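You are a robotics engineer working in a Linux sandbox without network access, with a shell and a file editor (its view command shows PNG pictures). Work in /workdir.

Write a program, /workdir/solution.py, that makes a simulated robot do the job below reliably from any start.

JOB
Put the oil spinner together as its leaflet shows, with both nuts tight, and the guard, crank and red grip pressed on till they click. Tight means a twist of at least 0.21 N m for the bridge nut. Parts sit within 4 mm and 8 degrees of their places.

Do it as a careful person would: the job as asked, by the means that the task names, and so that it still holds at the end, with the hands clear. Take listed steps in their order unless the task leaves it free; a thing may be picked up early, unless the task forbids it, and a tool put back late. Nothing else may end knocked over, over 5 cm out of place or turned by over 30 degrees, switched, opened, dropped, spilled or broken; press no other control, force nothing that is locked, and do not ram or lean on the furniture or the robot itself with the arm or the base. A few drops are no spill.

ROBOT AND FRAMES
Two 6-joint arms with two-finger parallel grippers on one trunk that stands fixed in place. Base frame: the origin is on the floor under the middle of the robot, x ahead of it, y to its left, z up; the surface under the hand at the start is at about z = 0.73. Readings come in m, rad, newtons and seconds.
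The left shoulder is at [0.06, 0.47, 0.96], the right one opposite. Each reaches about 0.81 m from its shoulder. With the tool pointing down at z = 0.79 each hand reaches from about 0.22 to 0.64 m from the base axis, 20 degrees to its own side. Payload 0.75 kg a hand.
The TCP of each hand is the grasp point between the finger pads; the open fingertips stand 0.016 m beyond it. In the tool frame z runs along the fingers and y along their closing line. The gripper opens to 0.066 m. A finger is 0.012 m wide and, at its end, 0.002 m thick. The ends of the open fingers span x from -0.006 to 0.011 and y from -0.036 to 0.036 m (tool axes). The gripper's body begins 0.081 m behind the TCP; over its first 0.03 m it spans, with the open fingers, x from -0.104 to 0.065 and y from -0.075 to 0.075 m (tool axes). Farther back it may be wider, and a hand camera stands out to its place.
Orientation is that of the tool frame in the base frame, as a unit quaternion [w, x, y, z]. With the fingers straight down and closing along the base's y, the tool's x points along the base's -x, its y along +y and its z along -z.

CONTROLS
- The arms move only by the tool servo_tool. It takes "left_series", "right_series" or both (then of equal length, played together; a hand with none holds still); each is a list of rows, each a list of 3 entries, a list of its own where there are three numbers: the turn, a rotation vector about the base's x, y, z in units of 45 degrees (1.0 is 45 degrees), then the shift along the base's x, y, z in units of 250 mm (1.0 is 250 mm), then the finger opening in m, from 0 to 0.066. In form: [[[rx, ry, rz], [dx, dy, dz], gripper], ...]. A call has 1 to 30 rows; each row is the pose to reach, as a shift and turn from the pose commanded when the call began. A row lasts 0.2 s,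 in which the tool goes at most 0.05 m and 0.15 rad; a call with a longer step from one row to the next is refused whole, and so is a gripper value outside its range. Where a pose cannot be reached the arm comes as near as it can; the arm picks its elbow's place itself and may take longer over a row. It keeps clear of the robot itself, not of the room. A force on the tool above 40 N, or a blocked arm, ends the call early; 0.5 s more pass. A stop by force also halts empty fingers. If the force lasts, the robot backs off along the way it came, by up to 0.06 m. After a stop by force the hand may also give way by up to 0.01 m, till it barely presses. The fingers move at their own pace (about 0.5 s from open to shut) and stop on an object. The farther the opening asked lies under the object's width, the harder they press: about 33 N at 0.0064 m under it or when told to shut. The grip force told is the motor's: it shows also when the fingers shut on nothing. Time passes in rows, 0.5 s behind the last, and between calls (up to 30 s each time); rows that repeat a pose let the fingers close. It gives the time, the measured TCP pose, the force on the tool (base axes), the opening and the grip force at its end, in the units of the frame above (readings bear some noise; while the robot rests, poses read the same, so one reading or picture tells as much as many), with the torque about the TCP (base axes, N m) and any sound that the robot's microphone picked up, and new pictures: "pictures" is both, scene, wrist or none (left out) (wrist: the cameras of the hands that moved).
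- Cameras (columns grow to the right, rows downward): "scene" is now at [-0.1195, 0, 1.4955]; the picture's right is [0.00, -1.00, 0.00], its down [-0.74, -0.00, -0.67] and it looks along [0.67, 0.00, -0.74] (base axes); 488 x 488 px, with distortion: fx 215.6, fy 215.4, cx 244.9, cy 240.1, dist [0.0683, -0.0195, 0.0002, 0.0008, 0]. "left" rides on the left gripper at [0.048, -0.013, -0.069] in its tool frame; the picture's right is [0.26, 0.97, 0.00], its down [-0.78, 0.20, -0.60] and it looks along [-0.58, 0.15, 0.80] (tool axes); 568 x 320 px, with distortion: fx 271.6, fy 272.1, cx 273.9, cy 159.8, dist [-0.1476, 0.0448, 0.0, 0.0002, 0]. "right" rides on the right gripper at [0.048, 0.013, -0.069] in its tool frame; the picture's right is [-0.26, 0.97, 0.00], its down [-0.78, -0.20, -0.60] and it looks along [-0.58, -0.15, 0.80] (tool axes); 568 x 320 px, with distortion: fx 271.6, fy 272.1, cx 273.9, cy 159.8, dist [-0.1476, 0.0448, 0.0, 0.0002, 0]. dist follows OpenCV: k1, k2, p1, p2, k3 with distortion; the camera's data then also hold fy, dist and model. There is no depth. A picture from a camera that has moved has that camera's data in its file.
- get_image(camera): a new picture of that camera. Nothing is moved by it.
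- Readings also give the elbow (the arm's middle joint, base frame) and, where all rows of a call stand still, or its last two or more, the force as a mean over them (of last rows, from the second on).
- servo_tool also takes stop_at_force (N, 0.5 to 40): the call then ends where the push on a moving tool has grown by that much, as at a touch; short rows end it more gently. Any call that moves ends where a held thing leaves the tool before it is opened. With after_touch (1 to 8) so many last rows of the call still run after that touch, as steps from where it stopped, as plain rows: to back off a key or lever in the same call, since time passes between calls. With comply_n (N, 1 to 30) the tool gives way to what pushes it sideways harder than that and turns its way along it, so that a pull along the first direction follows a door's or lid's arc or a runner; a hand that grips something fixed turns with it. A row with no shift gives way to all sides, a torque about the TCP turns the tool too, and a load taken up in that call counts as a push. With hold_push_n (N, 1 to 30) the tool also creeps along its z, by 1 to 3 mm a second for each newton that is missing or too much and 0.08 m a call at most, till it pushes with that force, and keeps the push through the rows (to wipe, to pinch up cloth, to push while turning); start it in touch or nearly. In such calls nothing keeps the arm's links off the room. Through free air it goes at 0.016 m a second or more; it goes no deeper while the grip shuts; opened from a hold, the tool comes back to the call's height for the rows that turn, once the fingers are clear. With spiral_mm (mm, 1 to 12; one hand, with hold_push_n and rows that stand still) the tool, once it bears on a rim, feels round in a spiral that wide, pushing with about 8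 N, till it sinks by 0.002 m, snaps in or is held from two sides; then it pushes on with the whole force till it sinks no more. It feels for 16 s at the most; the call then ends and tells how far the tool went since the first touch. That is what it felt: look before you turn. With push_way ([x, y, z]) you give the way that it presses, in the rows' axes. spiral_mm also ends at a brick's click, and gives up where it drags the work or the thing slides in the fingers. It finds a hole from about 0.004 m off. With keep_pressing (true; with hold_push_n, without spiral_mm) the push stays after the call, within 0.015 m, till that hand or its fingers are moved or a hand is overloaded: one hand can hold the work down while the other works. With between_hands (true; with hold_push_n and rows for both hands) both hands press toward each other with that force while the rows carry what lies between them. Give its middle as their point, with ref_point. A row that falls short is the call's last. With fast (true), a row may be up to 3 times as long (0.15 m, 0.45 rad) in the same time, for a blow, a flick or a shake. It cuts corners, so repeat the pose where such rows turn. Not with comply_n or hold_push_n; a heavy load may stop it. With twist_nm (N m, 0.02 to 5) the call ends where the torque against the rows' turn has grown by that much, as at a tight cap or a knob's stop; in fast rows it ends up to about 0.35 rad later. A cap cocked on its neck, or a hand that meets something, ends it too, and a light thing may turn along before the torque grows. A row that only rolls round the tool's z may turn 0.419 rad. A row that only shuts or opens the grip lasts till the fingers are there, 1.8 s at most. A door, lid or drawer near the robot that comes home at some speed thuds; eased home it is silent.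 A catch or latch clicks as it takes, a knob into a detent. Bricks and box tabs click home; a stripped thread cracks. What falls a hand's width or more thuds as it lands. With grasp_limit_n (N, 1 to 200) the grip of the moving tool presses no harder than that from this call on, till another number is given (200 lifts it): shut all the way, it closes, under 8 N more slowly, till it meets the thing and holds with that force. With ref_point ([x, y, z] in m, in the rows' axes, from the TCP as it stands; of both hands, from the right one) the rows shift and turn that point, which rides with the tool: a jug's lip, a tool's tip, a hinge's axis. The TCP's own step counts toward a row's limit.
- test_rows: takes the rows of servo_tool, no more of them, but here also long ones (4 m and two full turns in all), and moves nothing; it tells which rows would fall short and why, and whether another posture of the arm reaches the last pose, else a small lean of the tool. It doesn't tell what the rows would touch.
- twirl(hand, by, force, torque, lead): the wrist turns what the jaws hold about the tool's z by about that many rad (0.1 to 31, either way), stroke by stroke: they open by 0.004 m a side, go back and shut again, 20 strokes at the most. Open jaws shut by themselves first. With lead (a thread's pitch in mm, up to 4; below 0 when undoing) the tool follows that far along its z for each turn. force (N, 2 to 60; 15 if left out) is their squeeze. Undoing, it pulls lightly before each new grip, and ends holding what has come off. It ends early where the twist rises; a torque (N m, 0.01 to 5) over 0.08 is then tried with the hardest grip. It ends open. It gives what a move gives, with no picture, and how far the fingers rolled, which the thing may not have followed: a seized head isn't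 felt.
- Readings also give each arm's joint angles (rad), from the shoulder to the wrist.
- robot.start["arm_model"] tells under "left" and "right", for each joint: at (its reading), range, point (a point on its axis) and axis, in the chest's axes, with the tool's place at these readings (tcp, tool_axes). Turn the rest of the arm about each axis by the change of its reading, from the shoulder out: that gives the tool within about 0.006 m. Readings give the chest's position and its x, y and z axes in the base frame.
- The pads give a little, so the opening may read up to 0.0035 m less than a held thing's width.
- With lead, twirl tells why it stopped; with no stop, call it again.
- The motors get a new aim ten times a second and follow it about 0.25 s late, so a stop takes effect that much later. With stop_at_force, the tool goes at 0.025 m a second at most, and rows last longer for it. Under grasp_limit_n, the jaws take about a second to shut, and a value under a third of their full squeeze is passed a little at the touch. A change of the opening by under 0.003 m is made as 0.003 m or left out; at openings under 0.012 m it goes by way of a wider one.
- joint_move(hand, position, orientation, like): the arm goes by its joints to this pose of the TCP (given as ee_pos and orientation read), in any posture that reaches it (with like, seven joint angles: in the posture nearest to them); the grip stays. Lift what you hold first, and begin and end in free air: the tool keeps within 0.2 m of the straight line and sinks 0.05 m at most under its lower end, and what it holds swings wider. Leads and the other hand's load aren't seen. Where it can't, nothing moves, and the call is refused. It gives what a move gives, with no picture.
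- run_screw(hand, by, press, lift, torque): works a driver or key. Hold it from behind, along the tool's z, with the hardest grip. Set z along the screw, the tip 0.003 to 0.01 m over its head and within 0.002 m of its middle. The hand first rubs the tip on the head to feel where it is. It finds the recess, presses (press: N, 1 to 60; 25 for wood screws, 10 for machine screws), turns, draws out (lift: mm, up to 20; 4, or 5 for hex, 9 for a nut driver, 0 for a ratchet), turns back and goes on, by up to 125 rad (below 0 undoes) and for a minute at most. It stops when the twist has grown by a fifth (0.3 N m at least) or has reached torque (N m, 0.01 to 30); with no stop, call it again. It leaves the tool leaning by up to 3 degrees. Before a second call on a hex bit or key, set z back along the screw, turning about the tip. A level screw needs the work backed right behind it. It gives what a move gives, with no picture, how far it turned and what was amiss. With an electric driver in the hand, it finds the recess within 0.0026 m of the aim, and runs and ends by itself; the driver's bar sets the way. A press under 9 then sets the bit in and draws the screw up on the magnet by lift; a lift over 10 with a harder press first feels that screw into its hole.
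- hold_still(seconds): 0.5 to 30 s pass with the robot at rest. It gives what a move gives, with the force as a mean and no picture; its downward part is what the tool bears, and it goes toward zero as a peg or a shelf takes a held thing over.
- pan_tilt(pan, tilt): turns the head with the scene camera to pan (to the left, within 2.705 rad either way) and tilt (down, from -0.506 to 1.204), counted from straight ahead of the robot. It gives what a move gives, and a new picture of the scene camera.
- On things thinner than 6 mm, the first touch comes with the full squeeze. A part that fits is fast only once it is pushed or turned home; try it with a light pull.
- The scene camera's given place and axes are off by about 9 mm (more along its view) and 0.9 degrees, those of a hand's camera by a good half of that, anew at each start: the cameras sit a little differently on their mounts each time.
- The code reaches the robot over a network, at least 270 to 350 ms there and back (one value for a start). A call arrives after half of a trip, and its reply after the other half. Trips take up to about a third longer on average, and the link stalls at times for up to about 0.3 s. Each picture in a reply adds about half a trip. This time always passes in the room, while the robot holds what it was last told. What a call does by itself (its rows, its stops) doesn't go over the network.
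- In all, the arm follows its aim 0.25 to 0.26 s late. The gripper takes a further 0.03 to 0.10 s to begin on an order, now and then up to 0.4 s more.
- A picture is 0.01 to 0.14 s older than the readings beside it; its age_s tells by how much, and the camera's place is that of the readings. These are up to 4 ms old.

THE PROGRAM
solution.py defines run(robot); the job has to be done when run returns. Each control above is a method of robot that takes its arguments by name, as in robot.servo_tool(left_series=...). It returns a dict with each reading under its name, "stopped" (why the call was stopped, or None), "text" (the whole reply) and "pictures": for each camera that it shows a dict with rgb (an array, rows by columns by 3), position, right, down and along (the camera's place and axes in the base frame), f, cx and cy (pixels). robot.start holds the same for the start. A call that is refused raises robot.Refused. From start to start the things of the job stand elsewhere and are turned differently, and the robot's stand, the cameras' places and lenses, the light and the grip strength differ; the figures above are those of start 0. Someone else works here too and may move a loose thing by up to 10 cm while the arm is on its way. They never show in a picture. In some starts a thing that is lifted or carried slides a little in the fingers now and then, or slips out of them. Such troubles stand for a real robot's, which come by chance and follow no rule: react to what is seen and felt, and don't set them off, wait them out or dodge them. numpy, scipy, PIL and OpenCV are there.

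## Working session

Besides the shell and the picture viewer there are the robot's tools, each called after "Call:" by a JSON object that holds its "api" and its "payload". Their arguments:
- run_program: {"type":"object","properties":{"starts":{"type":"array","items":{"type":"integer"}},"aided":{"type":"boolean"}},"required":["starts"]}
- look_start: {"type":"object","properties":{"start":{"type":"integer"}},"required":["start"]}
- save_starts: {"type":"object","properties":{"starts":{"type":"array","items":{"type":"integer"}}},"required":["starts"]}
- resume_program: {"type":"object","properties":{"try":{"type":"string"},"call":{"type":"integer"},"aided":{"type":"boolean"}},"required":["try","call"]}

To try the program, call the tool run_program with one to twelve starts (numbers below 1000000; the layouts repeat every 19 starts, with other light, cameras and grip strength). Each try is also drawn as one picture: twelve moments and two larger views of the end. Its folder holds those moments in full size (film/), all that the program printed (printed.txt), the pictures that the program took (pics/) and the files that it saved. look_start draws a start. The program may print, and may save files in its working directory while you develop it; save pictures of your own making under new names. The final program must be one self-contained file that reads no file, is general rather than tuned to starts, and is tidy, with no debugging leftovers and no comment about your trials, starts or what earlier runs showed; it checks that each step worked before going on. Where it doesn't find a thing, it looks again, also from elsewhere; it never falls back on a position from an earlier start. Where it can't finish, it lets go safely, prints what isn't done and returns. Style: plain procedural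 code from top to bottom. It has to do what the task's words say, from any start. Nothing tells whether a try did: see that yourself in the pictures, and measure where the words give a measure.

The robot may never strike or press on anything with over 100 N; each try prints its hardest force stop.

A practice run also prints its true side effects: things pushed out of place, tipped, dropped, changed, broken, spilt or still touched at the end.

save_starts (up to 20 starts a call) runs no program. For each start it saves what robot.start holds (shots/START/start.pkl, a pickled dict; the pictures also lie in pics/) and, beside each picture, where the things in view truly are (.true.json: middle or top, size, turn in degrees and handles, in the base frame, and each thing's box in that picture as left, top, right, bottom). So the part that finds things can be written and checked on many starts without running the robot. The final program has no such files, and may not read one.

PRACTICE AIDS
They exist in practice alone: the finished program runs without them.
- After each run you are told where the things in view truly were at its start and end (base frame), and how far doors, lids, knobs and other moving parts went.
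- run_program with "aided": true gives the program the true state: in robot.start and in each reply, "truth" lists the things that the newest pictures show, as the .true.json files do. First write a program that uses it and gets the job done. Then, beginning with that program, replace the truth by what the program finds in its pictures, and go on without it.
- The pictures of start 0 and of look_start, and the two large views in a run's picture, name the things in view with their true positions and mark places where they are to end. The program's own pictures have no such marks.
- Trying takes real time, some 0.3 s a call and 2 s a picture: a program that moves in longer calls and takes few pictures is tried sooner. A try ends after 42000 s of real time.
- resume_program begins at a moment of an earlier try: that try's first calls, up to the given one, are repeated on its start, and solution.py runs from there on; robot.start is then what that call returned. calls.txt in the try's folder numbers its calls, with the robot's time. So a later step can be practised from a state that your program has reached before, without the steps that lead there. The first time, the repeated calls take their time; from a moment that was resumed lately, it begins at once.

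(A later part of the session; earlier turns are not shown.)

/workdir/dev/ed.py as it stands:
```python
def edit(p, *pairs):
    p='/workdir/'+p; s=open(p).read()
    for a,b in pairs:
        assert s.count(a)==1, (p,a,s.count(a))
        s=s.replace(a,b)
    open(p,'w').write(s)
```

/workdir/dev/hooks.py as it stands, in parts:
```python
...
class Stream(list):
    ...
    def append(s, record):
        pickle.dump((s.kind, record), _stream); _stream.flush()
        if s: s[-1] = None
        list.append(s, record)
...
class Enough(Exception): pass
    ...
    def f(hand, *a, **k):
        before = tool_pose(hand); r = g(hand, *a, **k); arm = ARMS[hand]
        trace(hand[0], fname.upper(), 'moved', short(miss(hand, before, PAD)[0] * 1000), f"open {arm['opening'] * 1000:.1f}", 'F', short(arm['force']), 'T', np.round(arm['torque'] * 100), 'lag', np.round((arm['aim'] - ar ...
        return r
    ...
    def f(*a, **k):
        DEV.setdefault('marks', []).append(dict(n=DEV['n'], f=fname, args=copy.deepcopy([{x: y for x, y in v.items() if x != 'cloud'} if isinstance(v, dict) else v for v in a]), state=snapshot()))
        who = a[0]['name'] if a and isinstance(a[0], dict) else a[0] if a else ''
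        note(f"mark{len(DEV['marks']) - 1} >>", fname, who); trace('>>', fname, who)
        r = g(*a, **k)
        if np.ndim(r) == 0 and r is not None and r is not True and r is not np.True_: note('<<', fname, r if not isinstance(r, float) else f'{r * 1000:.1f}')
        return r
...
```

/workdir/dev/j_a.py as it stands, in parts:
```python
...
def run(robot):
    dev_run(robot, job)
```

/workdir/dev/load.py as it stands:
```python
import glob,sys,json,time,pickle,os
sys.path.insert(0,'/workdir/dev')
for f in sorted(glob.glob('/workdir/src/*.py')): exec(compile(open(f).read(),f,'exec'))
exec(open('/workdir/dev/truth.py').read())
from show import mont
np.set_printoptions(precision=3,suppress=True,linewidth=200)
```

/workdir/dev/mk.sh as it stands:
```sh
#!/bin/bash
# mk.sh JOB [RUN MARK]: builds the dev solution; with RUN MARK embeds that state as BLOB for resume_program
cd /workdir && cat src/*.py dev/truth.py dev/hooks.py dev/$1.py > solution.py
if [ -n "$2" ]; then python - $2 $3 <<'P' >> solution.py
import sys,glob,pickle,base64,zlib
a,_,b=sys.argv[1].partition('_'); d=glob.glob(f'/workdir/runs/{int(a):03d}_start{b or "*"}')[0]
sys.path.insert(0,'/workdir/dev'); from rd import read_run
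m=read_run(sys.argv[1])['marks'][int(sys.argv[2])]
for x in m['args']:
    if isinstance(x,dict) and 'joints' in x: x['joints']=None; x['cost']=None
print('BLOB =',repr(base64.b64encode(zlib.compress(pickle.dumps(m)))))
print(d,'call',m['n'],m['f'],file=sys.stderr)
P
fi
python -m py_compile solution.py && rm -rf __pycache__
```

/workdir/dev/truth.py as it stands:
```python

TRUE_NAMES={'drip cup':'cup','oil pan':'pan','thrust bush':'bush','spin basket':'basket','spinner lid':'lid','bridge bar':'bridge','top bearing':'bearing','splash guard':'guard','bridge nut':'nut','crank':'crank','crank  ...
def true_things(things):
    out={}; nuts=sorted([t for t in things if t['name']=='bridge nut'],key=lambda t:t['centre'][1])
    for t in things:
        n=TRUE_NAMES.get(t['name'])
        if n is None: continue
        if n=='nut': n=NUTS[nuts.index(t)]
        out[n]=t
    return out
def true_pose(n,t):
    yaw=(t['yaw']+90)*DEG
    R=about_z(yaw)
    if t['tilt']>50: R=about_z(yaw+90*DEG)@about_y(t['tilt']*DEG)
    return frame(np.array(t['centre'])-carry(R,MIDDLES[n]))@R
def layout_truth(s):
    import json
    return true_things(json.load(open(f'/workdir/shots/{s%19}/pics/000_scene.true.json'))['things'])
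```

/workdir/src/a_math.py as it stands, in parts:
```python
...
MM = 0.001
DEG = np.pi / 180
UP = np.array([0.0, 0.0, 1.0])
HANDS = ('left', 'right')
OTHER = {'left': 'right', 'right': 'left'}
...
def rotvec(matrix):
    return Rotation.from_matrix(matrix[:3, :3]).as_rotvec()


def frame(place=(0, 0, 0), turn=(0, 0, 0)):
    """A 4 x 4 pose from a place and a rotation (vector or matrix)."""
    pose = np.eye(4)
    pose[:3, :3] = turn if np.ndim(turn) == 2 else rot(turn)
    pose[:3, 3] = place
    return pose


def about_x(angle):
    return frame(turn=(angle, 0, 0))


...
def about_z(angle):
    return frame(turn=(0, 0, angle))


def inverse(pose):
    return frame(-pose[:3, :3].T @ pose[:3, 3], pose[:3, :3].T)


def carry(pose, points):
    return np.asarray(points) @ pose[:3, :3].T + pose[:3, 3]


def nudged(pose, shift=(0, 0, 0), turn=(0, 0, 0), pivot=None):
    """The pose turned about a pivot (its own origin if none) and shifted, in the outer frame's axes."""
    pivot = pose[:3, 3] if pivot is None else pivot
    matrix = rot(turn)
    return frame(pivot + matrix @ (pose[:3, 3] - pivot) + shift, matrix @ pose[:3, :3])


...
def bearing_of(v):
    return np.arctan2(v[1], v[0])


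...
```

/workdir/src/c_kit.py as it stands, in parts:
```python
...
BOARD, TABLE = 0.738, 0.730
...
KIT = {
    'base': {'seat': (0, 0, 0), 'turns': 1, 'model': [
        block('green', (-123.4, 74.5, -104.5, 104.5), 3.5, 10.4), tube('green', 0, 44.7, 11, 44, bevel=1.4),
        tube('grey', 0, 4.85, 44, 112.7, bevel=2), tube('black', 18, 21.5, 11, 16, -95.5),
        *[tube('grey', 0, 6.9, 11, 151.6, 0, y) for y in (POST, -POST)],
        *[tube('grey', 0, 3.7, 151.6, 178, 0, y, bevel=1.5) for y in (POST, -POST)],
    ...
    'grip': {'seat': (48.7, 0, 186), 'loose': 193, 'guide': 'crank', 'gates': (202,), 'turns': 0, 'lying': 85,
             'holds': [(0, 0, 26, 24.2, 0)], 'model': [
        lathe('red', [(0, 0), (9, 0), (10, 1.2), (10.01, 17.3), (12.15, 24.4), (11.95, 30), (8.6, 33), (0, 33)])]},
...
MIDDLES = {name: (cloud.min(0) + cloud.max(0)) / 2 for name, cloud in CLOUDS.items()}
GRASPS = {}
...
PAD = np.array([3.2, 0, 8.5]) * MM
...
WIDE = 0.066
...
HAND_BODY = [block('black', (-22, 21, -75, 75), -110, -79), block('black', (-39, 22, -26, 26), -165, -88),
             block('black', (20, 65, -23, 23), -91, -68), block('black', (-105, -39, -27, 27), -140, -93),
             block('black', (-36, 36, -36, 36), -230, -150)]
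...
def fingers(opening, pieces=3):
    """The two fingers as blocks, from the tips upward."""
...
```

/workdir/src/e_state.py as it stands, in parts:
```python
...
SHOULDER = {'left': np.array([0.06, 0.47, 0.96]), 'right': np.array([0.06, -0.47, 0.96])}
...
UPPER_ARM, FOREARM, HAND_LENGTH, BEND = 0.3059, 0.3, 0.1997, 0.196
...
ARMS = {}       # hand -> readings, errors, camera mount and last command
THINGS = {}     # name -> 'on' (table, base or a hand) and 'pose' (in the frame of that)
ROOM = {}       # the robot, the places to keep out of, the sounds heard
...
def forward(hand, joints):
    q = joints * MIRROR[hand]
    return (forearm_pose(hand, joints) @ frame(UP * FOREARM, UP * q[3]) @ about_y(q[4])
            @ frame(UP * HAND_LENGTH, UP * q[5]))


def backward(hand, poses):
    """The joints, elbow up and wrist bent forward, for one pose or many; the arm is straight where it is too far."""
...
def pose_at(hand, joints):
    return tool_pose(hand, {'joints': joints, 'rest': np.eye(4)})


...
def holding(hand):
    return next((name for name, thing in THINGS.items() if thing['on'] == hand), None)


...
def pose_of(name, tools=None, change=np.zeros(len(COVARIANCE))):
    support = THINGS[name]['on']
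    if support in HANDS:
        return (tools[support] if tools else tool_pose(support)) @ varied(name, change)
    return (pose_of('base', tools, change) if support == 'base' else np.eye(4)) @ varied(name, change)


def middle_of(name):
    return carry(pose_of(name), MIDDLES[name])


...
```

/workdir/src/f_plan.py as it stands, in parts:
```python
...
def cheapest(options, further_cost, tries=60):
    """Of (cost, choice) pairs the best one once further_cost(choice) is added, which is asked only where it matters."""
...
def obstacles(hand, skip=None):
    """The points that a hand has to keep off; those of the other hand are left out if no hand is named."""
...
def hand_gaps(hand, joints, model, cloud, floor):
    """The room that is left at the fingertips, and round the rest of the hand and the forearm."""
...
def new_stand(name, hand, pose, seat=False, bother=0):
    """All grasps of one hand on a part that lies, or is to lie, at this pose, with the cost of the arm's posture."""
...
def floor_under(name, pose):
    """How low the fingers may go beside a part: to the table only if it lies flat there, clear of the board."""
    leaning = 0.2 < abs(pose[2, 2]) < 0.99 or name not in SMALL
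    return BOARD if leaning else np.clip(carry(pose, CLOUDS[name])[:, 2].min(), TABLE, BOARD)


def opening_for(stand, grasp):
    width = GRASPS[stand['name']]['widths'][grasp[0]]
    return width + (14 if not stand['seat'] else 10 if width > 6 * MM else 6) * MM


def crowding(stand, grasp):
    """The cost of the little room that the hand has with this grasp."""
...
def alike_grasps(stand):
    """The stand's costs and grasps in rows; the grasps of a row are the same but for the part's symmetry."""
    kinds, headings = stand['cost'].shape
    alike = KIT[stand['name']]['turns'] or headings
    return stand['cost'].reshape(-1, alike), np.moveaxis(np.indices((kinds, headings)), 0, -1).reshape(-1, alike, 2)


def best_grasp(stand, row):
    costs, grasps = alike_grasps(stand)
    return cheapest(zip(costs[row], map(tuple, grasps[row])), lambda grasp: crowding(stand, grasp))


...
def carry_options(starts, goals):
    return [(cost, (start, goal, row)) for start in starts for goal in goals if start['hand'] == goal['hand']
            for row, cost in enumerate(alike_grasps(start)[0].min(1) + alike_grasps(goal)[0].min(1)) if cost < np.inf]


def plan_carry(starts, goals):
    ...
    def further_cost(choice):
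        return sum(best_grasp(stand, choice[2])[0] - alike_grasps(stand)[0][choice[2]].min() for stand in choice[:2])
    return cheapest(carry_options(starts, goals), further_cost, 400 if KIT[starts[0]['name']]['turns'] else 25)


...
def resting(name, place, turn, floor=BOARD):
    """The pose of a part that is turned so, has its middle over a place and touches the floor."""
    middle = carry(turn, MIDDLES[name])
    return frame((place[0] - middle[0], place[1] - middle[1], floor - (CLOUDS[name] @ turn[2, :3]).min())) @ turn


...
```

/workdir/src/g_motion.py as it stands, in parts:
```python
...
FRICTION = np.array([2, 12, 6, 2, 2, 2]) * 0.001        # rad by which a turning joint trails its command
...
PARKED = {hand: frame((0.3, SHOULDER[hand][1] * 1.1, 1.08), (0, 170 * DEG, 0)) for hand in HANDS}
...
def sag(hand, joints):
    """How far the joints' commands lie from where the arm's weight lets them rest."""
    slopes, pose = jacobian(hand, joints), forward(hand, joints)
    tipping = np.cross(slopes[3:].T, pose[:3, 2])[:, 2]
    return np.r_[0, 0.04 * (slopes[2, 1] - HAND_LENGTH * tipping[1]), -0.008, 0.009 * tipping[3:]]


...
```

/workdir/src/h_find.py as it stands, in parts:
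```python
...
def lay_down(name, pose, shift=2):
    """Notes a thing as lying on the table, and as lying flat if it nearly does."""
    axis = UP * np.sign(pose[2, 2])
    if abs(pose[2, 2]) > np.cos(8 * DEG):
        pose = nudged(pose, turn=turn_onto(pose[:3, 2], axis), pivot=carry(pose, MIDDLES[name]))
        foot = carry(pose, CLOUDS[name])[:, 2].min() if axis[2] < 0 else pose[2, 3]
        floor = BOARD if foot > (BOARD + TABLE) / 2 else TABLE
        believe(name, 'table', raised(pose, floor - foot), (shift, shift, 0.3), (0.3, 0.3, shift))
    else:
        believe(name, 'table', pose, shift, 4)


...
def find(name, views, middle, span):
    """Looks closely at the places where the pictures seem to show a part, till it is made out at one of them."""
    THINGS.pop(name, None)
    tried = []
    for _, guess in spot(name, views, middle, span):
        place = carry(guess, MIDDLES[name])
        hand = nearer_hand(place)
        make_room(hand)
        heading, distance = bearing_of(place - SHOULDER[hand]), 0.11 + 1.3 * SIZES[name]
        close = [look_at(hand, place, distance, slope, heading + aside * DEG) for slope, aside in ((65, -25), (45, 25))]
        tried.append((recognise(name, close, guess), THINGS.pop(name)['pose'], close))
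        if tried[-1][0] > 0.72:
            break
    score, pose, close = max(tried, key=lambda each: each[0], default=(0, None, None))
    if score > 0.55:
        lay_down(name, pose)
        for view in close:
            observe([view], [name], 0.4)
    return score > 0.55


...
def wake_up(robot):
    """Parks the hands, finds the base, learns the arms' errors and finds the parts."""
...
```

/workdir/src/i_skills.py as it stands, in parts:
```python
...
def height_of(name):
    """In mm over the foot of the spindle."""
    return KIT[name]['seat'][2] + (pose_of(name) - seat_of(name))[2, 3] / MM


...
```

View /workdir/tmp/v.png

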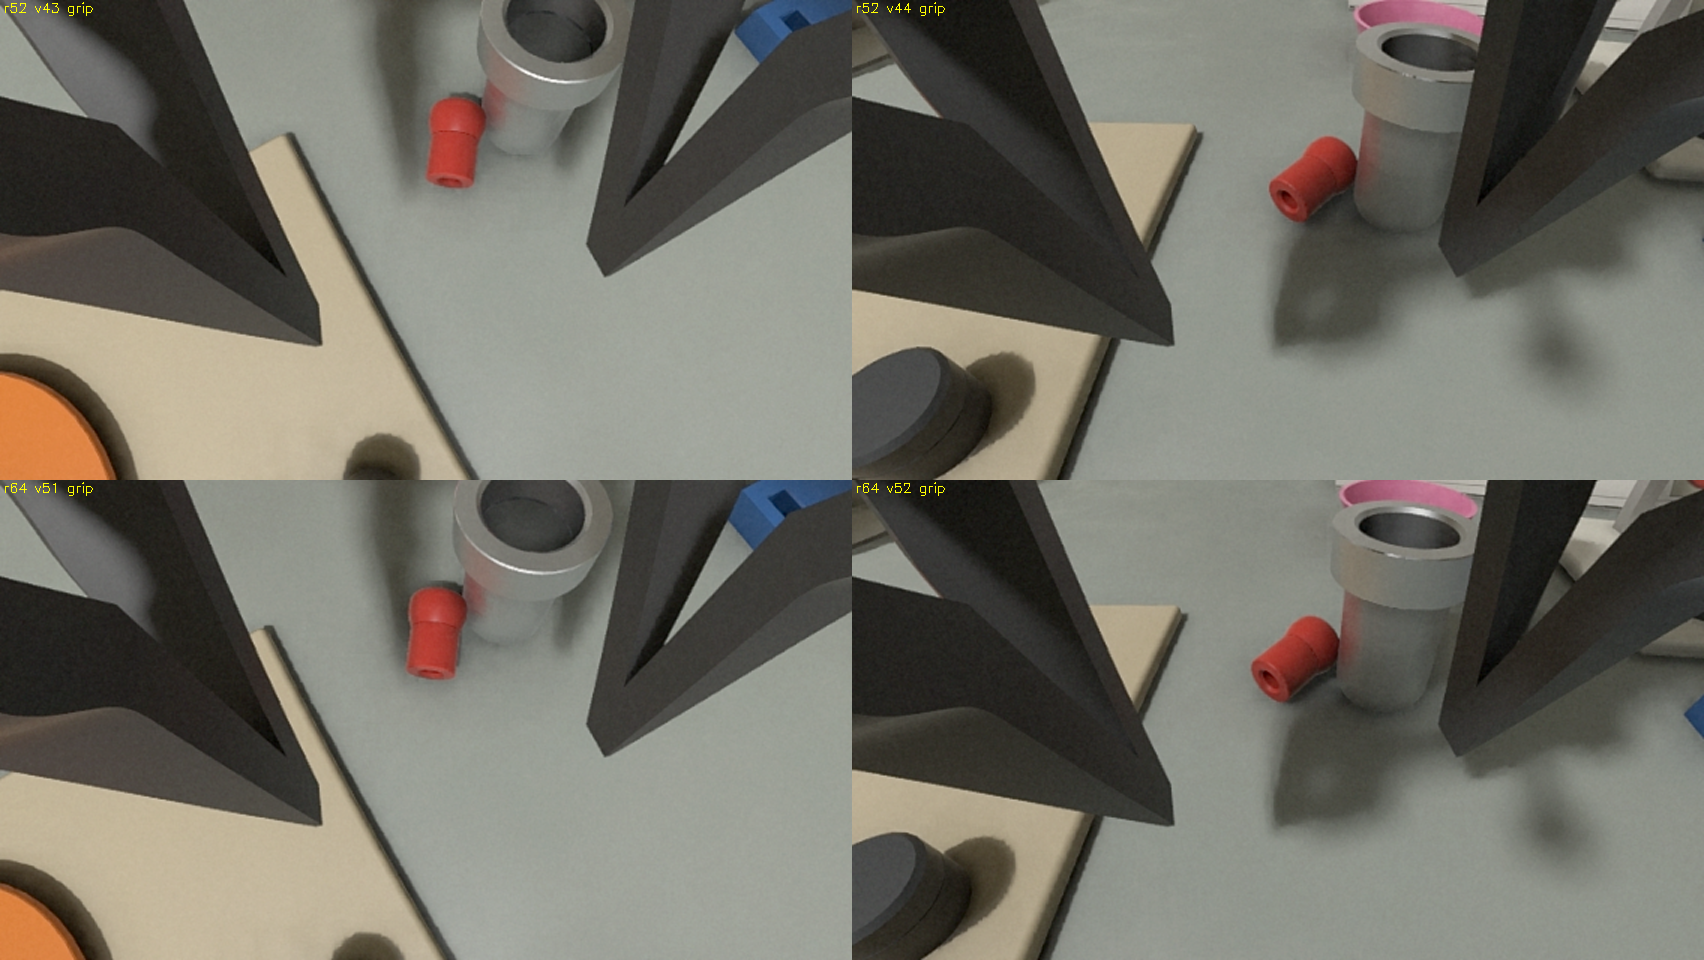

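```bash
cd /workdir && python - <<'E'
import sys; sys.path.insert(0,'dev')
from ed import edit
edit('src/c_kit.py',("'holds': [(0, 0, 26, 24.2, 0)], 'model'","'holds': [(0, 0, 26, 24.2, 0), (0, 0, 8, 20, 2.5)], 'model'"))
edit('src/h_find.py',
("        if tried[-1][0] > 0.72:","        if tried[-1][0] > (0.7 if tried[:-1] else 0.6):"),
("""    axis = UP * np.sign(pose[2, 2])
    if abs""","""    if name == 'bush' and pose[2, 2] < 0:  # it is the same either way up
        pose = nudged(pose, turn=pose[:3, 0] * np.pi, pivot=carry(pose, MIDDLES[name]))
    axis = UP * np.sign(pose[2, 2])
    if abs"""))
E
cat > dev/dry.py <<'E'
# kinematic dry run of run() on layouts: catches planning failures
exec(open('/workdir/dev/load.py').read())
import resource, traceback
np.set_printoptions(precision=0,suppress=True,linewidth=200)
S={}
def layout_poses(s):
    tr=layout_truth(s); out={}; by=tr['base']['centre'][1]
    for n,t in tr.items():
        if n=='grip' or t['tilt']>100: out[n]=true_pose(n,t)
        elif t['tilt']>5:
            R=about_x(-np.sign(t['centre'][1]-by)*t['tilt']*DEG); out[n]=frame(np.array(t['centre'])-carry(R,MIDDLES[n]))@R
        else:
            out[n]=resting(n,t['centre'],frame(turn=true_pose(n,t)[:3,:3]),BOARD if t['foot_top_z'][0]>.734 else TABLE)
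    out['base'][2,3]=BOARD
    return out
class Fake:
    class Refused(Exception): pass
    def __init__(s):
        s.cmd={h:frame((0.34,SHOULDER[h][1]*.4,1.06),(0,np.pi,0)) for h in HANDS}; s.open={h:WIDE for h in HANDS}; s.t=0; s.n=0; s.start=s.read()
    def read(s):
        r={'stopped':None,'text':''}; s.n+=1; s.t+=0.35
        for h in HANDS:
            q=backward(h,s.cmd[h]); q=q-sag(h,q-sag(h,q)); p=forward(h,q); x,y,z,w=Rotation.from_matrix(p[:3,:3]).as_quat()
            r.update({h+'_joint angles':np.insert(q,2,0),h+'_orientation':[w,x,y,z],h+'_ee_pos':p[:3,3],h+'_opening':s.open[h],h+'_ft_force':[0,0,0],h+'_wrist_torque':[0,0,0]})
        return r
    def servo_tool(s,**k):
        for h in HANDS:
            if h+'_series' in k:
                c=s.cmd[h]; last=c
                for turn,shift,g in k[h+'_series']:
                    p=nudged(c,np.array(shift)*.25,np.array(turn)*45*DEG)
                    if np.linalg.norm(p[:3,3]-last[:3,3])>.05 or np.linalg.norm(rotvec(p@inverse(last)))>.15: say('  REFUSED',np.linalg.norm(p[:3,3]-last[:3,3]),np.linalg.norm(rotvec(p@inverse(last))))
                    last=p; s.t+=.2
                s.cmd[h]=p; s.t+=.5
                s.open[h]=max(g,ARMS[h]['at work']['width']) if ARMS[h]['at work'] else g
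        return s.read()
    def joint_move(s,hand,position,orientation,like):
        s.cmd[hand]=PARKED[hand]; s.t+=1; return s.read()
FRICTION[:]=0
def say(*a): _print(*a,flush=True)
_print=print
def print(*a): say('  PRINT',*a,[f.name for f in traceback.extract_tb(sys.exc_info()[2])][1:] if sys.exc_info()[2] else '')
def hand_view(hand): ROOM['robot'].t+=.6; return {'hand':hand}
def scene_view(): return {}
def fit_mount(*a): pass
def observe(views,names,*a):
    n=names[0]
    if n in ROOM['fast'] and THINGS[n]['on']=='base': THINGS[n]['pose'][2,3]=KIT[n]['seat'][2]*MM
    return True
def spot(name,*a): return [(0.9,S['true'][name])]
def recognise(name,views,guess): lay_down(name,guess); return .9
def twist_on(hand): return .4*(height_of(ARMS[hand]['at work']['name'])<163.7)
def press_home(hands,point): return True
def desc(st):
    T=st['tool']; q=st['postures'][0]
    gp=hand_gaps(st['hand'],q,fingers(st['opening'])+HAND_BODY,obstacles(None,st['name']),floor_under(st['name'],st['pose']))
    return f"[az{bearing_of(T[:3,2])/DEG:.0f} t{np.arccos(min(1,-T[2,2]))/DEG:.0f} b{st['postures'][:,2].min()-BEND:.2f} g{gp[0]/MM:.0f}/{gp[1]/MM:.0f}]"
_pm=plan_move
def plan_move(name,*a):
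    t=time.time(); a,b=_pm(name,*a); h=carry(inverse(a['pose'])@a['tool'],PAD)/MM
    tilt=max(np.arccos(min(1,-x['tool'][2,2]))/DEG for x in (a,b))
    if V or not b['seat'] or tilt>42: say(f"  {name} {time.time()-t:.0f}s {a['hand'][0].upper()} h{np.hypot(*h[:2]):.0f},{h[2]:.0f}",desc(a),desc(b),'seat' if b['seat'] else f"via{b['pose'][2,2]:.0f}")
    return a,b
_ps=plan_swing
def plan_swing(st):
    r=_ps(st); S['sw'].append((len(r)-1)*7.5); return r
_pv=plan_viewpoint
def plan_viewpoint(hand,target,distance,slope,heading=None):
    q=_pv(hand,target,distance,slope,heading); who=[f.name for f in traceback.extract_stack()[-4:-1] if f.name not in('look_at','<listcomp>')][-1]
    if q is None: say('  NOVIEW',who,hand,target/MM)
    else:
        eye=(pose_at(hand,q)@ARMS[hand]['mount'])[:3,3]; d=np.linalg.norm(eye-target)
        if d>1.5*distance and who not in('survey',): say(f'  far view {who} {holding(OTHER[hand]) or ""} {hand} {d:.2f}/{distance:.2f} slope {np.arcsin((eye-target)[2]/d)/DEG:.0f}/{slope/DEG:.0f}')
    return q
V='-v' in sys.argv
if __name__=='__main__':
  for s in [int(a) for a in sys.argv[1:] if a!='-v']:
    THINGS.clear(); S['true']=layout_poses(s); S['sw']=[]; say('layout',s,S['true']['base'][:2,3]/MM); t=time.time(); r=Fake()
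    for n in KIT:
        if n not in S['true']: say('  missing',n); S['true'][n]=resting(n,S['true']['base'][:2,3]+(-.1,-.33),np.eye(4))
    run(r)
    say(f"  swings {S['sw']} sim {r.t:.0f}s calls {r.n} cpu {time.time()-t:.0f}s mem {resource.getrusage(0).ru_maxrss//1000}")
E
export OMP_NUM_THREADS=1; (timeout 560 python dev/dry.py 4 7 8 12 13 > tmp/dry1.txt 2>&1 &) ; timeout 560 python dev/dry.py 0 5 18 15 3 > tmp/dry2.txt 2>&1; sleep 5; cat tmp/dry1.txt tmp/dry2.txt | cut -c1-170
```

```text
layout 4 [482. -30.]
  far view find  right 0.34/0.20 slope 45/45
  PRINT grip: no hand has room to take the grip; looking again ['plan_move', 'plan_move', 'expect']
  PRINT grip: no hand has room to take the grip; looking again ['plan_move', 'plan_move', 'expect']
  PRINT grip: no hand has room to take the grip; looking again ['plan_move', 'plan_move', 'expect']
  PRINT grip: no hand has room to take the grip; looking again ['plan_move', 'plan_move', 'expect']
  PRINT grip: no hand has room to take the grip; looking again ['plan_move', 'plan_move', 'expect']
  PRINT grip: no hand has room to take the grip; looking again ['plan_move', 'plan_move', 'expect']
  PRINT grip: no hand has room to take the grip; looking again ['plan_move', 'plan_move', 'expect']
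  PRINT giving up: the grip does not go home ['install']
  PRINT not done: cup, pan, bush, basket, guard, lid, bridge, right nut, left nut, bearing, crank, grip 
  swings [] sim 349s calls 81 cpu 46s mem 235
layout 7 [583. 120.]
  far view find  right 0.34/0.20 slope 55/65
  far view find  right 0.34/0.20 slope 45/45
  grip 5s R h0,26 [az45 t14 b0.74 g1/30] [az90 t10 b0.59 g5/11] via0
  grip 2s L h0,26 [az-90 t40 b1.21 g3/16] [az70 t45 b1.41 g18/19] via1
  lid 0s R h0,21 [az37 t30 b0.73 g12/30] [az80 t30 b1.31 g12/30] via1
  right nut 1s R h0,13 [az90 t2 b1.78 g1/30] [az110 t35 b1.14 g5/28] via1
  PRINT right nut: the right nut does not come tight; looking again ['put_on', 'fasten', 'screw_down', 'expect']
  left nut 0s R h0,11 [az33 t10 b1.62 g3/30] [az50 t10 b1.00 g3/30] via1
  far view bring_over left nut right 0.27/0.16 slope 2/22
  PRINT left nut: the left nut does not come tight; looking again ['put_on', 'fasten', 'screw_down', 'expect']
  crank 1s R h0,13 [az20 t5 b1.24 g6/30] [az120 t5 b0.87 g6/30] via1
  far view bring_over grip right 0.28/0.16 slope 12/22
  PRINT the spinner is put together 
  swings [60.0, 60.0, 142.5, 142.5] sim 2942s calls 997 cpu 35s mem 240
layout 8 [583.  20.]
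  far view find  right 0.34/0.20 slope 55/65
  far view find  right 0.34/0.20 slope 45/45
  far view find  right 0.23/0.13 slope 35/65
  grip 2s R h0,26 [az-10 t40 b0.74 g3/27] [az-40 t45 b1.21 g11/21] via1
  far view bring_over cup right 0.28/0.17 slope 32/22
  far view bring_over bush right 0.27/0.16 slope 22/22
  basket 0s R h0,75 [az130 t50 b1.23 g30/30] [az30 t50 b0.63 g29/30] seat
  lid 0s R h0,21 [az-22 t50 b1.22 g13/23] [az30 t50 b0.57 g16/23] seat
  bridge 0s L h45,11 [az-90 t50 b1.62 g3/13] [az-90 t50 b0.42 g24/22] seat
  far view bring_over right nut left 0.27/0.16 slope 12/22
  PRINT right nut: the right nut does not come tight; looking again ['put_on', 'fasten', 'screw_down', 'expect']
  left nut 0s R h0,11 [az-88 t35 b1.09 g3/18] [az50 t35 b0.72 g3/26] via1
  far view bring_over left nut right 0.27/0.16 slope 22/22
  PRINT left nut: the left nut does not come tight; looking again ['put_on', 'fasten', 'screw_down', 'expect']
  bearing 0s L h0,17 [az66 t45 b1.24 g9/12] [az-70 t45 b0.56 g1/11] seat
  crank 0s R h0,13 [az-61 t50 b1.53 g5/15] [az30 t50 b0.60 g9/30] seat
  grip 0s L h0,26 [az-30 t55 b1.05 g18/19] [az-30 t55 b0.60 g14/28] seat
  PRINT the spinner is put together 
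  swings [90.0, 97.5, 112.5, 112.5] sim 2678s calls 863 cpu 27s mem 241
layout 12 [583.  20.]
  far view find  right 0.34/0.20 slope 55/65
  far view find  right 0.34/0.20 slope 45/45
  grip 2s R h0,26 [az-72 t33 b0.67 g5/29] [az0 t50 b1.22 g18/23] via1
  far view bring_over cup right 0.28/0.17 slope 32/22
  far view bring_over bush right 0.27/0.16 slope 22/22
  basket 0s R h0,75 [az130 t50 b1.23 g30/30] [az30 t50 b0.63 g29/30] seat
  lid 0s R h0,21 [az70 t50 b1.20 g13/23] [az30 t50 b0.57 g16/23] seat
  bridge 0s L h45,11 [az-94 t50 b1.65 g3/13] [az-90 t50 b0.42 g24/22] seat
  far view bring_over right nut left 0.27/0.16 slope 12/22
  PRINT right nut: the right nut does not come tight; looking again ['put_on', 'fasten', 'screw_down', 'expect']
  left nut 0s R h0,11 [az20 t0 b1.43 g4/24] [az50 t0 b1.28 g4/30] via1
  far view bring_over left nut right 0.27/0.16 slope 22/22
  PRINT left nut: the left nut does not come tight; looking again ['put_on', 'fasten', 'screw_down', 'expect']
  bearing 4s L h0,17 [az-90 t8 b1.83 g1/30] [az-80 t55 b0.60 g2/5] seat
  crank 0s R h0,13 [az40 t45 b2.05 g4/23] [az40 t45 b0.47 g9/30] seat
  grip 0s L h0,26 [az-20 t55 b1.30 g18/19] [az-30 t55 b0.60 g14/28] seat
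  PRINT the spinner is put together 
  swings [90.0, 97.5, 112.5, 112.5] sim 2651s calls 861 cpu 31s mem 320
layout 13 [583.  20.]
  far view find  right 0.34/0.20 slope 55/65
  far view find  right 0.34/0.20 slope 45/45
  grip 6s R h0,26 [az41 t10 b0.73 g2/30] [az-59 t0 b1.21 g5/26] via0
  grip 2s R h0,26 [az120 t35 b1.06 g4/18] [az40 t50 b0.77 g16/28] via1
  far view bring_over cup right 0.28/0.17 slope 22/22
  far view bring_over bush right 0.27/0.16 slope 22/22
  basket 0s R h0,75 [az131 t50 b1.06 g30/30] [az30 t50 b0.63 g29/30] seat
  lid 0s R h0,21 [az70 t50 b1.20 g13/23] [az30 t50 b0.57 g16/23] seat
  bridge 0s R h60,13 [az90 t55 b1.57 g5/6] [az90 t55 b0.36 g21/22] seat
  far view bring_over right nut left 0.27/0.16 slope 12/22
  PRINT right nut: the right nut does not come tight; looking again ['put_on', 'fasten', 'screw_down', 'expect']
  left nut 0s R h0,11 [az23 t0 b1.82 g4/30] [az50 t0 b0.90 g4/26] via1
  far view bring_over left nut right 0.27/0.16 slope 12/22
  PRINT left nut: the left nut does not come tight; looking again ['put_on', 'fasten', 'screw_down', 'expect']
  bearing 6s L h0,11 [az139 t40 b1.21 g2/19] [az-120 t40 b1.24 g8/30] via-0
  bearing 0s L h0,17 [az60 t50 b1.18 g7/17] [az-80 t50 b0.48 g2/10] seat
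  crank 0s R h0,13 [az74 t50 b1.72 g5/15] [az30 t50 b0.60 g9/30] seat
  grip 0s L h0,26 [az-140 t55 b1.29 g18/19] [az-30 t55 b0.60 g14/28] seat
  PRINT the spinner is put together 
  swings [90.0, 97.5, 97.5, 112.5] sim 2776s calls 908 cpu 44s mem 320
layout 0 [433.  20.]
  far view find  right 0.34/0.20 slope 45/45
  grip 2s R h0,26 [az26 t43 b1.99 g5/13] [az130 t40 b1.55 g17/22] via1
  far view bring_over cup right 0.28/0.17 slope 32/22
  PRINT right nut: the right nut does not come tight; looking again ['put_on', 'fasten', 'screw_down', 'expect']
  left nut 1s R h0,11 [az-140 t10 b2.12 g3/18] [az-140 t10 b0.92 g3/16] via1
  far view bring_over left nut right 0.27/0.16 slope 22/22
  PRINT left nut: the left nut does not come tight; looking again ['put_on', 'fasten', 'screw_down', 'expect']
  PRINT the spinner is put together 
  swings [195.0, 285.0, 285.0, 285.0] sim 2623s calls 867 cpu 33s mem 234
layout 5 [433. -30.]
  far view find  right 0.34/0.20 slope 45/45
  grip 2s R h0,26 [az-114 t35 b1.79 g4/14] [az-60 t50 b1.28 g13/14] via1
  far view bring_over cup right 0.28/0.17 slope 32/22
  far view bring_over right nut left 0.27/0.16 slope 22/22
  PRINT right nut: the right nut does not come tight; looking again ['put_on', 'fasten', 'screw_down', 'expect']
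  PRINT left nut: the left nut does not come tight; looking again ['put_on', 'fasten', 'screw_down', 'expect']
  PRINT the spinner is put together 
  swings [247.5, 285.0, 97.5, 232.5] sim 2444s calls 830 cpu 30s mem 241
layout 18 [582. -30.]
  far view find  right 0.34/0.20 slope 65/65
  far view find  right 0.34/0.20 slope 45/45
  grip 6s R h0,26 [az-38 t10 b0.56 g5/30] [az-30 t10 b1.52 g5/12] via0
  grip 5s R h0,26 [az150 t25 b1.03 g2/24] [az80 t60 b1.70 g14/11] via1
  far view bring_over cup right 0.28/0.17 slope 22/22
  bush 0s L h0,11 [az-73 t50 b1.34 g3/13] [az-20 t50 b0.53 g8/13] seat
  bridge 0s R h25,11 [az90 t50 b1.59 g3/13] [az90 t50 b0.36 g16/16] seat
  far view bring_over right nut left 0.27/0.16 slope 12/22
  PRINT right nut: the right nut does not come tight; looking again ['put_on', 'fasten', 'screw_down', 'expect']
  left nut 0s R h0,11 [az-32 t10 b1.80 g3/21] [az60 t10 b0.87 g3/30] via1
  left nut 0s L h0,11 [az-0 t45 b1.20 g2/21] [az-40 t45 b0.65 g4/30] seat
  far view bring_over left nut right 0.27/0.16 slope 12/22
  PRINT left nut: the left nut does not come tight; looking again ['put_on', 'fasten', 'screw_down', 'expect']
  bearing 4s L h0,11 [az-64 t40 b1.24 g2/19] [az-90 t40 b1.38 g8/30] via-0
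  bearing 0s R h0,17 [az90 t50 b1.40 g7/17] [az80 t50 b0.55 g2/10] seat
  grip 0s R h0,26 [az-70 t50 b1.25 g18/28] [az40 t50 b0.53 g14/30] seat
  PRINT the spinner is put together 
  swings [112.5, 112.5, 97.5, 97.5] sim 2806s calls 899 cpu 45s mem 316
layout 15 [533. -30.]
  far view find  right 0.34/0.20 slope 45/45
  grip 2s R h0,26 [az-89 t40 b1.56 g3/27] [az120 t45 b1.19 g16/12] via1
  far view bring_over cup right 0.28/0.17 slope 32/22
  bush 0s L h0,11 [az-124 t50 b1.34 g3/13] [az-20 t50 b0.83 g8/13] seat
  PRINT right nut: the right nut does not come tight; looking again ['put_on', 'fasten', 'screw_down', 'expect']
  left nut 0s R h0,11 [az23 t0 b1.92 g4/30] [az60 t0 b0.78 g4/30] via1
  far view bring_over left nut right 0.27/0.16 slope 12/22
  PRINT left nut: the left nut does not come tight; looking again ['put_on', 'fasten', 'screw_down', 'expect']
  bearing 4s L h0,11 [az129 t40 b1.20 g2/19] [az-150 t40 b1.11 g8/30] via-0
  bearing 1s R h0,17 [az30 t45 b1.20 g7/24] [az90 t55 b0.82 g3/10] seat
  PRINT the spinner is put together 
  swings [135.0, 142.5, 105.0, 105.0] sim 2561s calls 862 cpu 34s mem 318
layout 3 [433. 120.]
  far view find  right 0.34/0.20 slope 45/45
  grip 3s R h0,26 [az41 t0 b1.28 g5/30] [az120 t0 b0.98 g5/11] via0
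  grip 9s L h0,26 [az-76 t31 b1.40 g1/14] [az-40 t55 b1.57 g14/9] via1
  far view bring_over cup right 0.28/0.17 slope 32/22
  right nut 0s R h0,13 [az-90 t2 b2.22 g2/28] [az70 t45 b0.70 g6/30] seat
  PRINT right nut: the right nut does not come tight; looking again ['put_on', 'fasten', 'screw_down', 'expect']
  left nut 0s R h0,11 [az-128 t5 b1.91 g4/30] [az-110 t5 b1.15 g4/13] via1
  far view bring_over left nut right 0.27/0.16 slope 22/22
  PRINT left nut: the left nut does not come tight; looking again ['put_on', 'fasten', 'screw_down', 'expect']
  crank 0s R h0,13 [az-88 t45 b1.12 g4/23] [az40 t45 b0.59 g9/30] seat
  PRINT the spinner is put together 
  swings [127.5, 165.0, 285.0, 285.0] sim 2665s calls 861 cpu 45s mem 318
```

```bash
cd /workdir && cat > tmp/q.py <<'E'
import sys; sys.argv=['x']
exec(open('/workdir/dev/dry.py').read())
S['true']=layout_poses(4); wake_up(Fake())
st=new_stand('grip','right',pose_of('grip'))
print=_print
print(pose_of('grip')[:3,2]*100,(middle_of('grip')-pose_of('base')[:3,3])/MM, st['floor'])
idx=np.argwhere(st['cost']<9)
for g in map(tuple,idx):
    crowding(st,g); T=st['pose']@GRASPS['grip']['tools'][g]
    gp=[hand_gaps('right',q,fingers(opening_for(st,g))+HAND_BODY,st['cloud'],st['floor']) for q in st['joints'][(slice(None),*g)]]
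    if abs(T[2,1])<.1: print(g,f"{st['cost'][g]:.1f} az{bearing_of(T[:3,2])/DEG:.0f} t{np.arccos(-T[2,2])/DEG:.0f}",np.ravel(gp)/MM)
E
OMP_NUM_THREADS=1 python tmp/q.py | sed 's/np.int64//g'
```

```text
  far view find  right 0.34/0.20 slope 45/45
[-54. -84.   9.] [  46. -490.    3.] 0.73
((10), (18)) 1.7 az-123 t45 [-2.  3.  5. 20.]
((11), (18)) 1.2 az-123 t40 [-2.  1.  4. 17.]
((12), (18)) 0.8 az-123 t35 [-2. -1.  3. 15.]
((13), (18)) 0.5 az-123 t30 [-2. -4.  2. 14.]
((14), (18)) 0.3 az-123 t25 [-2. -8.  1. 14.]
((15), (18)) 0.2 az-123 t20 [-2. -9. -1. 14.]
((16), (18)) 0.2 az-123 t15 [-2. -9. -2. 13.]
((17), (18)) 0.1 az-123 t10 [-2. -9. -2. 13.]
((18), (18)) 0.1 az-123 t5 [-2. -9. -2. 14.]
((19), (18)) 0.1 az105 t0 [-1. -9. -2. 14.]
((20), (18)) 0.1 az57 t5 [-2. -9. -2. 14.]
((21), (18)) 0.2 az57 t10 [-2. -6. -2.  7.]
((22), (18)) 0.3 az57 t15 [-2. -6. -2. -0.]
((23), (18)) 0.4 az57 t20 [-2. -9. -2. -5.]
((24), (18)) 0.5 az57 t25 [-2. -9. -4. -5.]
((25), (18)) 0.7 az57 t30 [-2. -9. -4. -5.]
((26), (18)) 0.9 az57 t35 [-1. -9. -4. -5.]
((27), (18)) 1.1 az57 t40 [-1. -9. -4. -3.]
((28), (18)) 1.3 az57 t45 [-1. -9. -4. -6.]
((29), (18)) 1.6 az57 t50 [-1. -9. -2. -7.]
((30), (18)) 1.8 az57 t55 [-0. -9. -3. -7.]
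((44), (0)) 1.0 az57 t45 [-1. -8. -1. -7.]
((45), (0)) 0.8 az57 t40 [-1. -9. -4. -6.]
((46), (0)) 0.6 az57 t35 [-1. -9. -4. -1.]
((47), (0)) 0.5 az57 t30 [-1. -9. -4. -5.]
((48), (0)) 0.4 az57 t25 [-1. -9. -4. -5.]
((49), (0)) 0.4 az57 t20 [-2. -9. -4. -5.]
((50), (0)) 0.3 az57 t15 [-2. -9. -2. -5.]
((51), (0)) 0.3 az57 t10 [-2. -6. -2.  4.]
((52), (0)) 0.3 az57 t5 [-2. -6. -2. 10.]
((53), (0)) 0.3 az-123 t0 [-1. -9. -2. 14.]
((54), (0)) 0.4 az-123 t5 [-2. -9. -2. 14.]
((55), (0)) 0.4 az-123 t10 [-2. -9. -2. 13.]
((56), (0)) 0.5 az-123 t15 [-2. -9. -2. 13.]
((57), (0)) 0.6 az-123 t20 [-2. -9. -2. 14.]
((58), (0)) 0.7 az-123 t25 [-2. -9.  1. 14.]
((59), (0)) 0.9 az-123 t30 [-2. -8.  2. 14.]
((60), (0)) 1.1 az-123 t35 [-2. -4.  3. 15.]
((61), (0)) 1.5 az-123 t40 [-2. -2.  5. 16.]
((62), (0)) 2.0 az-123 t45 [-2.  0.  6. 18.]
((63), (0)) 2.7 az-123 t50 [-2.  3.  8. 21.]
((82), (18)) 4.7 az-123 t45 [ 2.  6. 24. 30.]
((83), (18)) 4.0 az-123 t40 [ 2. 16. 22. 30.]
((84), (18)) 3.4 az-123 t35 [ 2. 12. 21. 30.]
((85), (18)) 3.1 az-123 t30 [ 2.  9. 19. 28.]
((86), (18)) 2.8 az-123 t25 [ 2.  4. 16. 25.]
((87), (18)) 2.7 az-123 t20 [ 2. -0. 14. 22.]
((88), (18)) 2.7 az-123 t15 [ 2. -1. 10. 20.]
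((89), (18)) 2.6 az-123 t10 [ 2. -2.  7. 17.]
((90), (18)) 2.6 az-123 t5 [ 0. -7.  4. 15.]
((91), (18)) 2.6 az105 t0 [-0. -8.  3. 13.]
((92), (18)) 2.6 az57 t5 [-0. -8.  1. 12.]
((93), (18)) 2.7 az57 t10 [-1. -8. -2. 11.]
((94), (18)) 2.8 az57 t15 [-2. -8. -3.  9.]
((95), (18)) 2.9 az57 t20 [-2. -8. -3.  5.]
((96), (18)) 3.0 az57 t25 [-2. -8. -3. -3.]
((97), (18)) 3.2 az57 t30 [-3. -8. -3. -5.]
((98), (18)) 3.4 az57 t35 [-3. -9. -3. -5.]
((99), (18)) 3.6 az57 t40 [-3. -8. -3. -5.]
((100), (18)) 3.8 az57 t45 [-3. -8. -3. -6.]
((101), (18)) 4.1 az57 t50 [ -3. -11.  -1.  -7.]
((102), (18)) 4.3 az57 t55 [ -3. -15.   1.  -8.]
((116), (0)) 3.5 az57 t45 [ -3. -10.  -1.  -6.]
((117), (0)) 3.3 az57 t40 [-3. -8. -3. -6.]
((118), (0)) 3.2 az57 t35 [-3. -9. -3. -5.]
((119), (0)) 3.0 az57 t30 [ -3. -10.  -3.  -5.]
((120), (0)) 2.9 az57 t25 [-3. -8. -3. -5.]
((121), (0)) 2.9 az57 t20 [-3. -8. -3.  1.]
((122), (0)) 2.8 az57 t15 [-2. -8. -3.  6.]
((123), (0)) 2.8 az57 t10 [-2. -8. -3. 10.]
((124), (0)) 2.8 az57 t5 [-2. -8. -2. 12.]
((125), (0)) 2.8 az-123 t0 [-0. -8.  2. 13.]
((126), (0)) 2.9 az-123 t5 [ 0. -7.  3. 14.]
((127), (0)) 2.9 az-123 t10 [ 1. -7.  5. 16.]
((128), (0)) 3.0 az-123 t15 [ 1. -2.  8. 18.]
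((129), (0)) 3.1 az-123 t20 [ 2. -0. 11. 20.]
((130), (0)) 3.2 az-123 t25 [ 2.  0. 15. 23.]
((131), (0)) 3.4 az-123 t30 [ 2.  5. 18. 26.]
((132), (0)) 3.8 az-123 t35 [ 2.  9. 20. 29.]
((133), (0)) 4.2 az-123 t40 [ 2. 13. 22. 30.]
((134), (0)) 4.9 az-123 t45 [ 2. 16. 24. 30.]
```

```bash
cd /workdir && python - <<'E'
import sys; sys.path.insert(0,'dev')
from ed import edit
edit('src/f_plan.py',
("""        return sum(best_grasp(stand, choice[2])[0] - alike_grasps(stand)[0][choice[2]].min() for stand in choice[:2])
    return cheapest(carry_options(starts, goals), further_cost, 400 if KIT[starts[0]['name']]['turns'] else 25)
""","""        cost = 0
        for stand in choice[:2]:
            if cost < np.inf:
                cost += best_grasp(stand, choice[2])[0] - alike_grasps(stand)[0][choice[2]].min()
        return cost
    return cheapest(carry_options(starts, goals), further_cost, 400)
"""))
edit('dev/dry.py',("return .4*(height_of(ARMS[hand]['at work']['name'])<163.7)","S['k']=S.get('k',0)+1; return .4*(S['k']*S['sw'][-1]>6*360)"),
("r=_ps(st); ","r=_ps(st); S['k']=0; "))
edit('dev/truth.py',("about_z(yaw+90*DEG)@about_y","about_z(yaw+180*DEG)@about_y"))
E
export OMP_NUM_THREADS=1; (timeout 560 python dev/dry.py 4 1 2 6 9 > tmp/dry1.txt 2>&1 &) ; timeout 560 python dev/dry.py 10 11 14 16 17 > tmp/dry2.txt 2>&1; sleep 15; cat tmp/dry1.txt tmp/dry2.txt | grep -v "far view" | cut -c1-170
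```

```text
layout 4 [482. -30.]
  grip 4s R h0,8 [az-33 t45 b1.92 g1/11] [az-60 t45 b1.13 g2/11] via0
  grip 2s R h0,26 [az120 t35 b1.45 g4/16] [az90 t50 b1.19 g18/12] via1
  PRINT the spinner is put together 
  swings [195.0, 67.5] sim 1792s calls 562 cpu 31s mem 235
layout 1 [483.  70.]
  grip 2s R h0,26 [az-79 t40 b1.71 g4/10] [az120 t45 b1.23 g14/14] via1
  left nut 0s R h0,11 [az-140 t5 b1.93 g4/30] [az-120 t5 b1.32 g4/30] via1
  PRINT the spinner is put together 
  swings [112.5, 262.5] sim 1660s calls 546 cpu 24s mem 240
layout 2 [583.  20.]
  grip 5s R h0,26 [az54 t5 b0.88 g5/30] [az-30 t5 b1.33 g5/15] via0
  grip 2s R h0,26 [az150 t30 b0.82 g2/22] [az-30 t55 b1.33 g10/19] via1
  basket 0s R h0,75 [az130 t50 b1.23 g30/30] [az30 t50 b0.63 g29/30] seat
  lid 0s R h0,21 [az-18 t50 b1.25 g13/23] [az30 t50 b0.57 g16/23] seat
  bridge 0s L h45,11 [az-90 t50 b1.62 g3/13] [az-90 t50 b0.42 g24/22] seat
  left nut 0s R h0,11 [az31 t5 b1.62 g4/30] [az50 t5 b0.99 g4/30] via1
  bearing 0s L h0,17 [az-97 t45 b1.29 g9/12] [az-70 t45 b0.56 g1/11] seat
  crank 1s R h0,13 [az-169 t5 b1.15 g6/30] [az120 t5 b1.44 g6/30] via1
  crank 0s R h0,13 [az120 t50 b1.35 g5/15] [az30 t50 b0.60 g9/30] seat
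  grip 0s L h0,26 [az-30 t55 b1.05 g18/19] [az-30 t55 b0.60 g14/28] seat
  PRINT the spinner is put together 
  swings [90.0, 112.5] sim 1854s calls 596 cpu 31s mem 246
layout 6 [533.  70.]
  grip 2s R h0,26 [az75 t40 b0.81 g3/27] [az110 t45 b1.14 g14/12] via1
  lid 0s R h0,21 [az80 t50 b1.25 g13/23] [az40 t50 b0.59 g16/15] seat
  left nut 0s R h0,11 [az37 t0 b1.74 g4/30] [az60 t0 b1.02 g4/30] via1
  crank 0s R h0,13 [az-57 t50 b1.52 g5/15] [az30 t50 b0.52 g9/30] seat
  PRINT the spinner is put together 
  swings [97.5, 187.5] sim 1712s calls 543 cpu 21s mem 246
layout 9 [533.  70.]
  grip 2s R h0,26 [az-14 t40 b1.52 g4/16] [az130 t45 b0.91 g12/12] via1
  lid 0s R h0,21 [az82 t50 b1.26 g13/23] [az40 t50 b0.59 g16/15] seat
  left nut 0s R h0,11 [az33 t5 b1.63 g4/27] [az60 t5 b0.94 g4/30] via1
  crank 0s R h0,13 [az50 t45 b2.14 g4/23] [az50 t45 b0.45 g9/29] seat
  PRINT the spinner is put together 
  swings [97.5, 187.5] sim 1706s calls 543 cpu 21s mem 246
layout 10 [583.  20.]
  grip 2s R h0,26 [az3 t10 b0.92 g5/30] [az120 t15 b1.40 g4/18] via0
  grip 2s R h0,26 [az-60 t35 b0.97 g4/16] [az-40 t50 b1.21 g18/28] via1
  basket 0s R h0,75 [az130 t50 b1.26 g30/30] [az30 t50 b0.63 g29/30] seat
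  lid 0s R h0,21 [az-17 t50 b1.27 g13/23] [az30 t50 b0.57 g16/23] seat
  bridge 0s L h45,11 [az-91 t50 b1.57 g3/13] [az-90 t50 b0.42 g24/22] seat
  left nut 0s R h0,11 [az-40 t20 b1.89 g3/30] [az60 t20 b0.81 g3/30] via1
  bearing 0s L h0,17 [az167 t45 b1.24 g9/12] [az-70 t45 b0.56 g1/11] seat
  crank 0s R h0,13 [az61 t50 b1.83 g5/15] [az30 t50 b0.60 g9/30] seat
  grip 0s L h0,26 [az-90 t55 b0.98 g18/19] [az-30 t55 b0.60 g14/28] seat
  PRINT the spinner is put together 
  swings [90.0, 112.5] sim 1822s calls 578 cpu 28s mem 235
layout 11 [483.  70.]
  grip 3s R h0,26 [az-94 t1 b0.91 g5/30] [az-32 t0 b1.07 g5/14] via0
  grip 2s R h0,26 [az150 t35 b0.73 g4/17] [az110 t50 b1.37 g11/11] via1
  left nut 0s R h0,11 [az-144 t5 b1.97 g4/30] [az-120 t5 b1.20 g4/30] via1
  crank 0s R h0,13 [az132 t45 b1.54 g4/23] [az30 t45 b0.67 g9/30] seat
  PRINT the spinner is put together 
  swings [127.5, 285.0] sim 1697s calls 552 cpu 28s mem 241
layout 14 [483.  70.]
  grip 2s R h0,26 [az68 t40 b1.85 g4/16] [az130 t45 b1.09 g13/12] via1
  left nut 0s R h0,11 [az36 t0 b1.63 g4/30] [az60 t0 b1.31 g4/30] via1
  PRINT the spinner is put together 
  swings [112.5, 285.0] sim 1670s calls 543 cpu 24s mem 243
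layout 16 [483.  20.]
  grip 2s R h0,26 [az-23 t35 b1.84 g4/13] [az130 t50 b1.25 g18/17] via1
  left nut 0s R h0,11 [az-68 t15 b2.15 g3/30] [az70 t15 b0.93 g3/21] via1
  PRINT the spinner is put together 
  swings [142.5, 225.0] sim 1645s calls 538 cpu 24s mem 243
layout 17 [533.  70.]
  grip 2s R h0,26 [az-108 t30 b0.87 g4/17] [az110 t55 b1.22 g11/10] via1
  lid 0s R h0,21 [az85 t50 b1.26 g13/22] [az40 t50 b0.59 g16/15] seat
  left nut 0s R h0,11 [az21 t5 b1.49 g4/30] [az60 t5 b1.00 g4/30] via1
  crank 0s R h0,13 [az-52 t50 b1.67 g5/15] [az30 t50 b0.52 g9/30] seat
  PRINT the spinner is put together 
  swings [97.5, 187.5] sim 1713s calls 544 cpu 22s mem 243
```

```bash
cd /workdir && dev/mk.sh j_full
```

```text
(no output)
```

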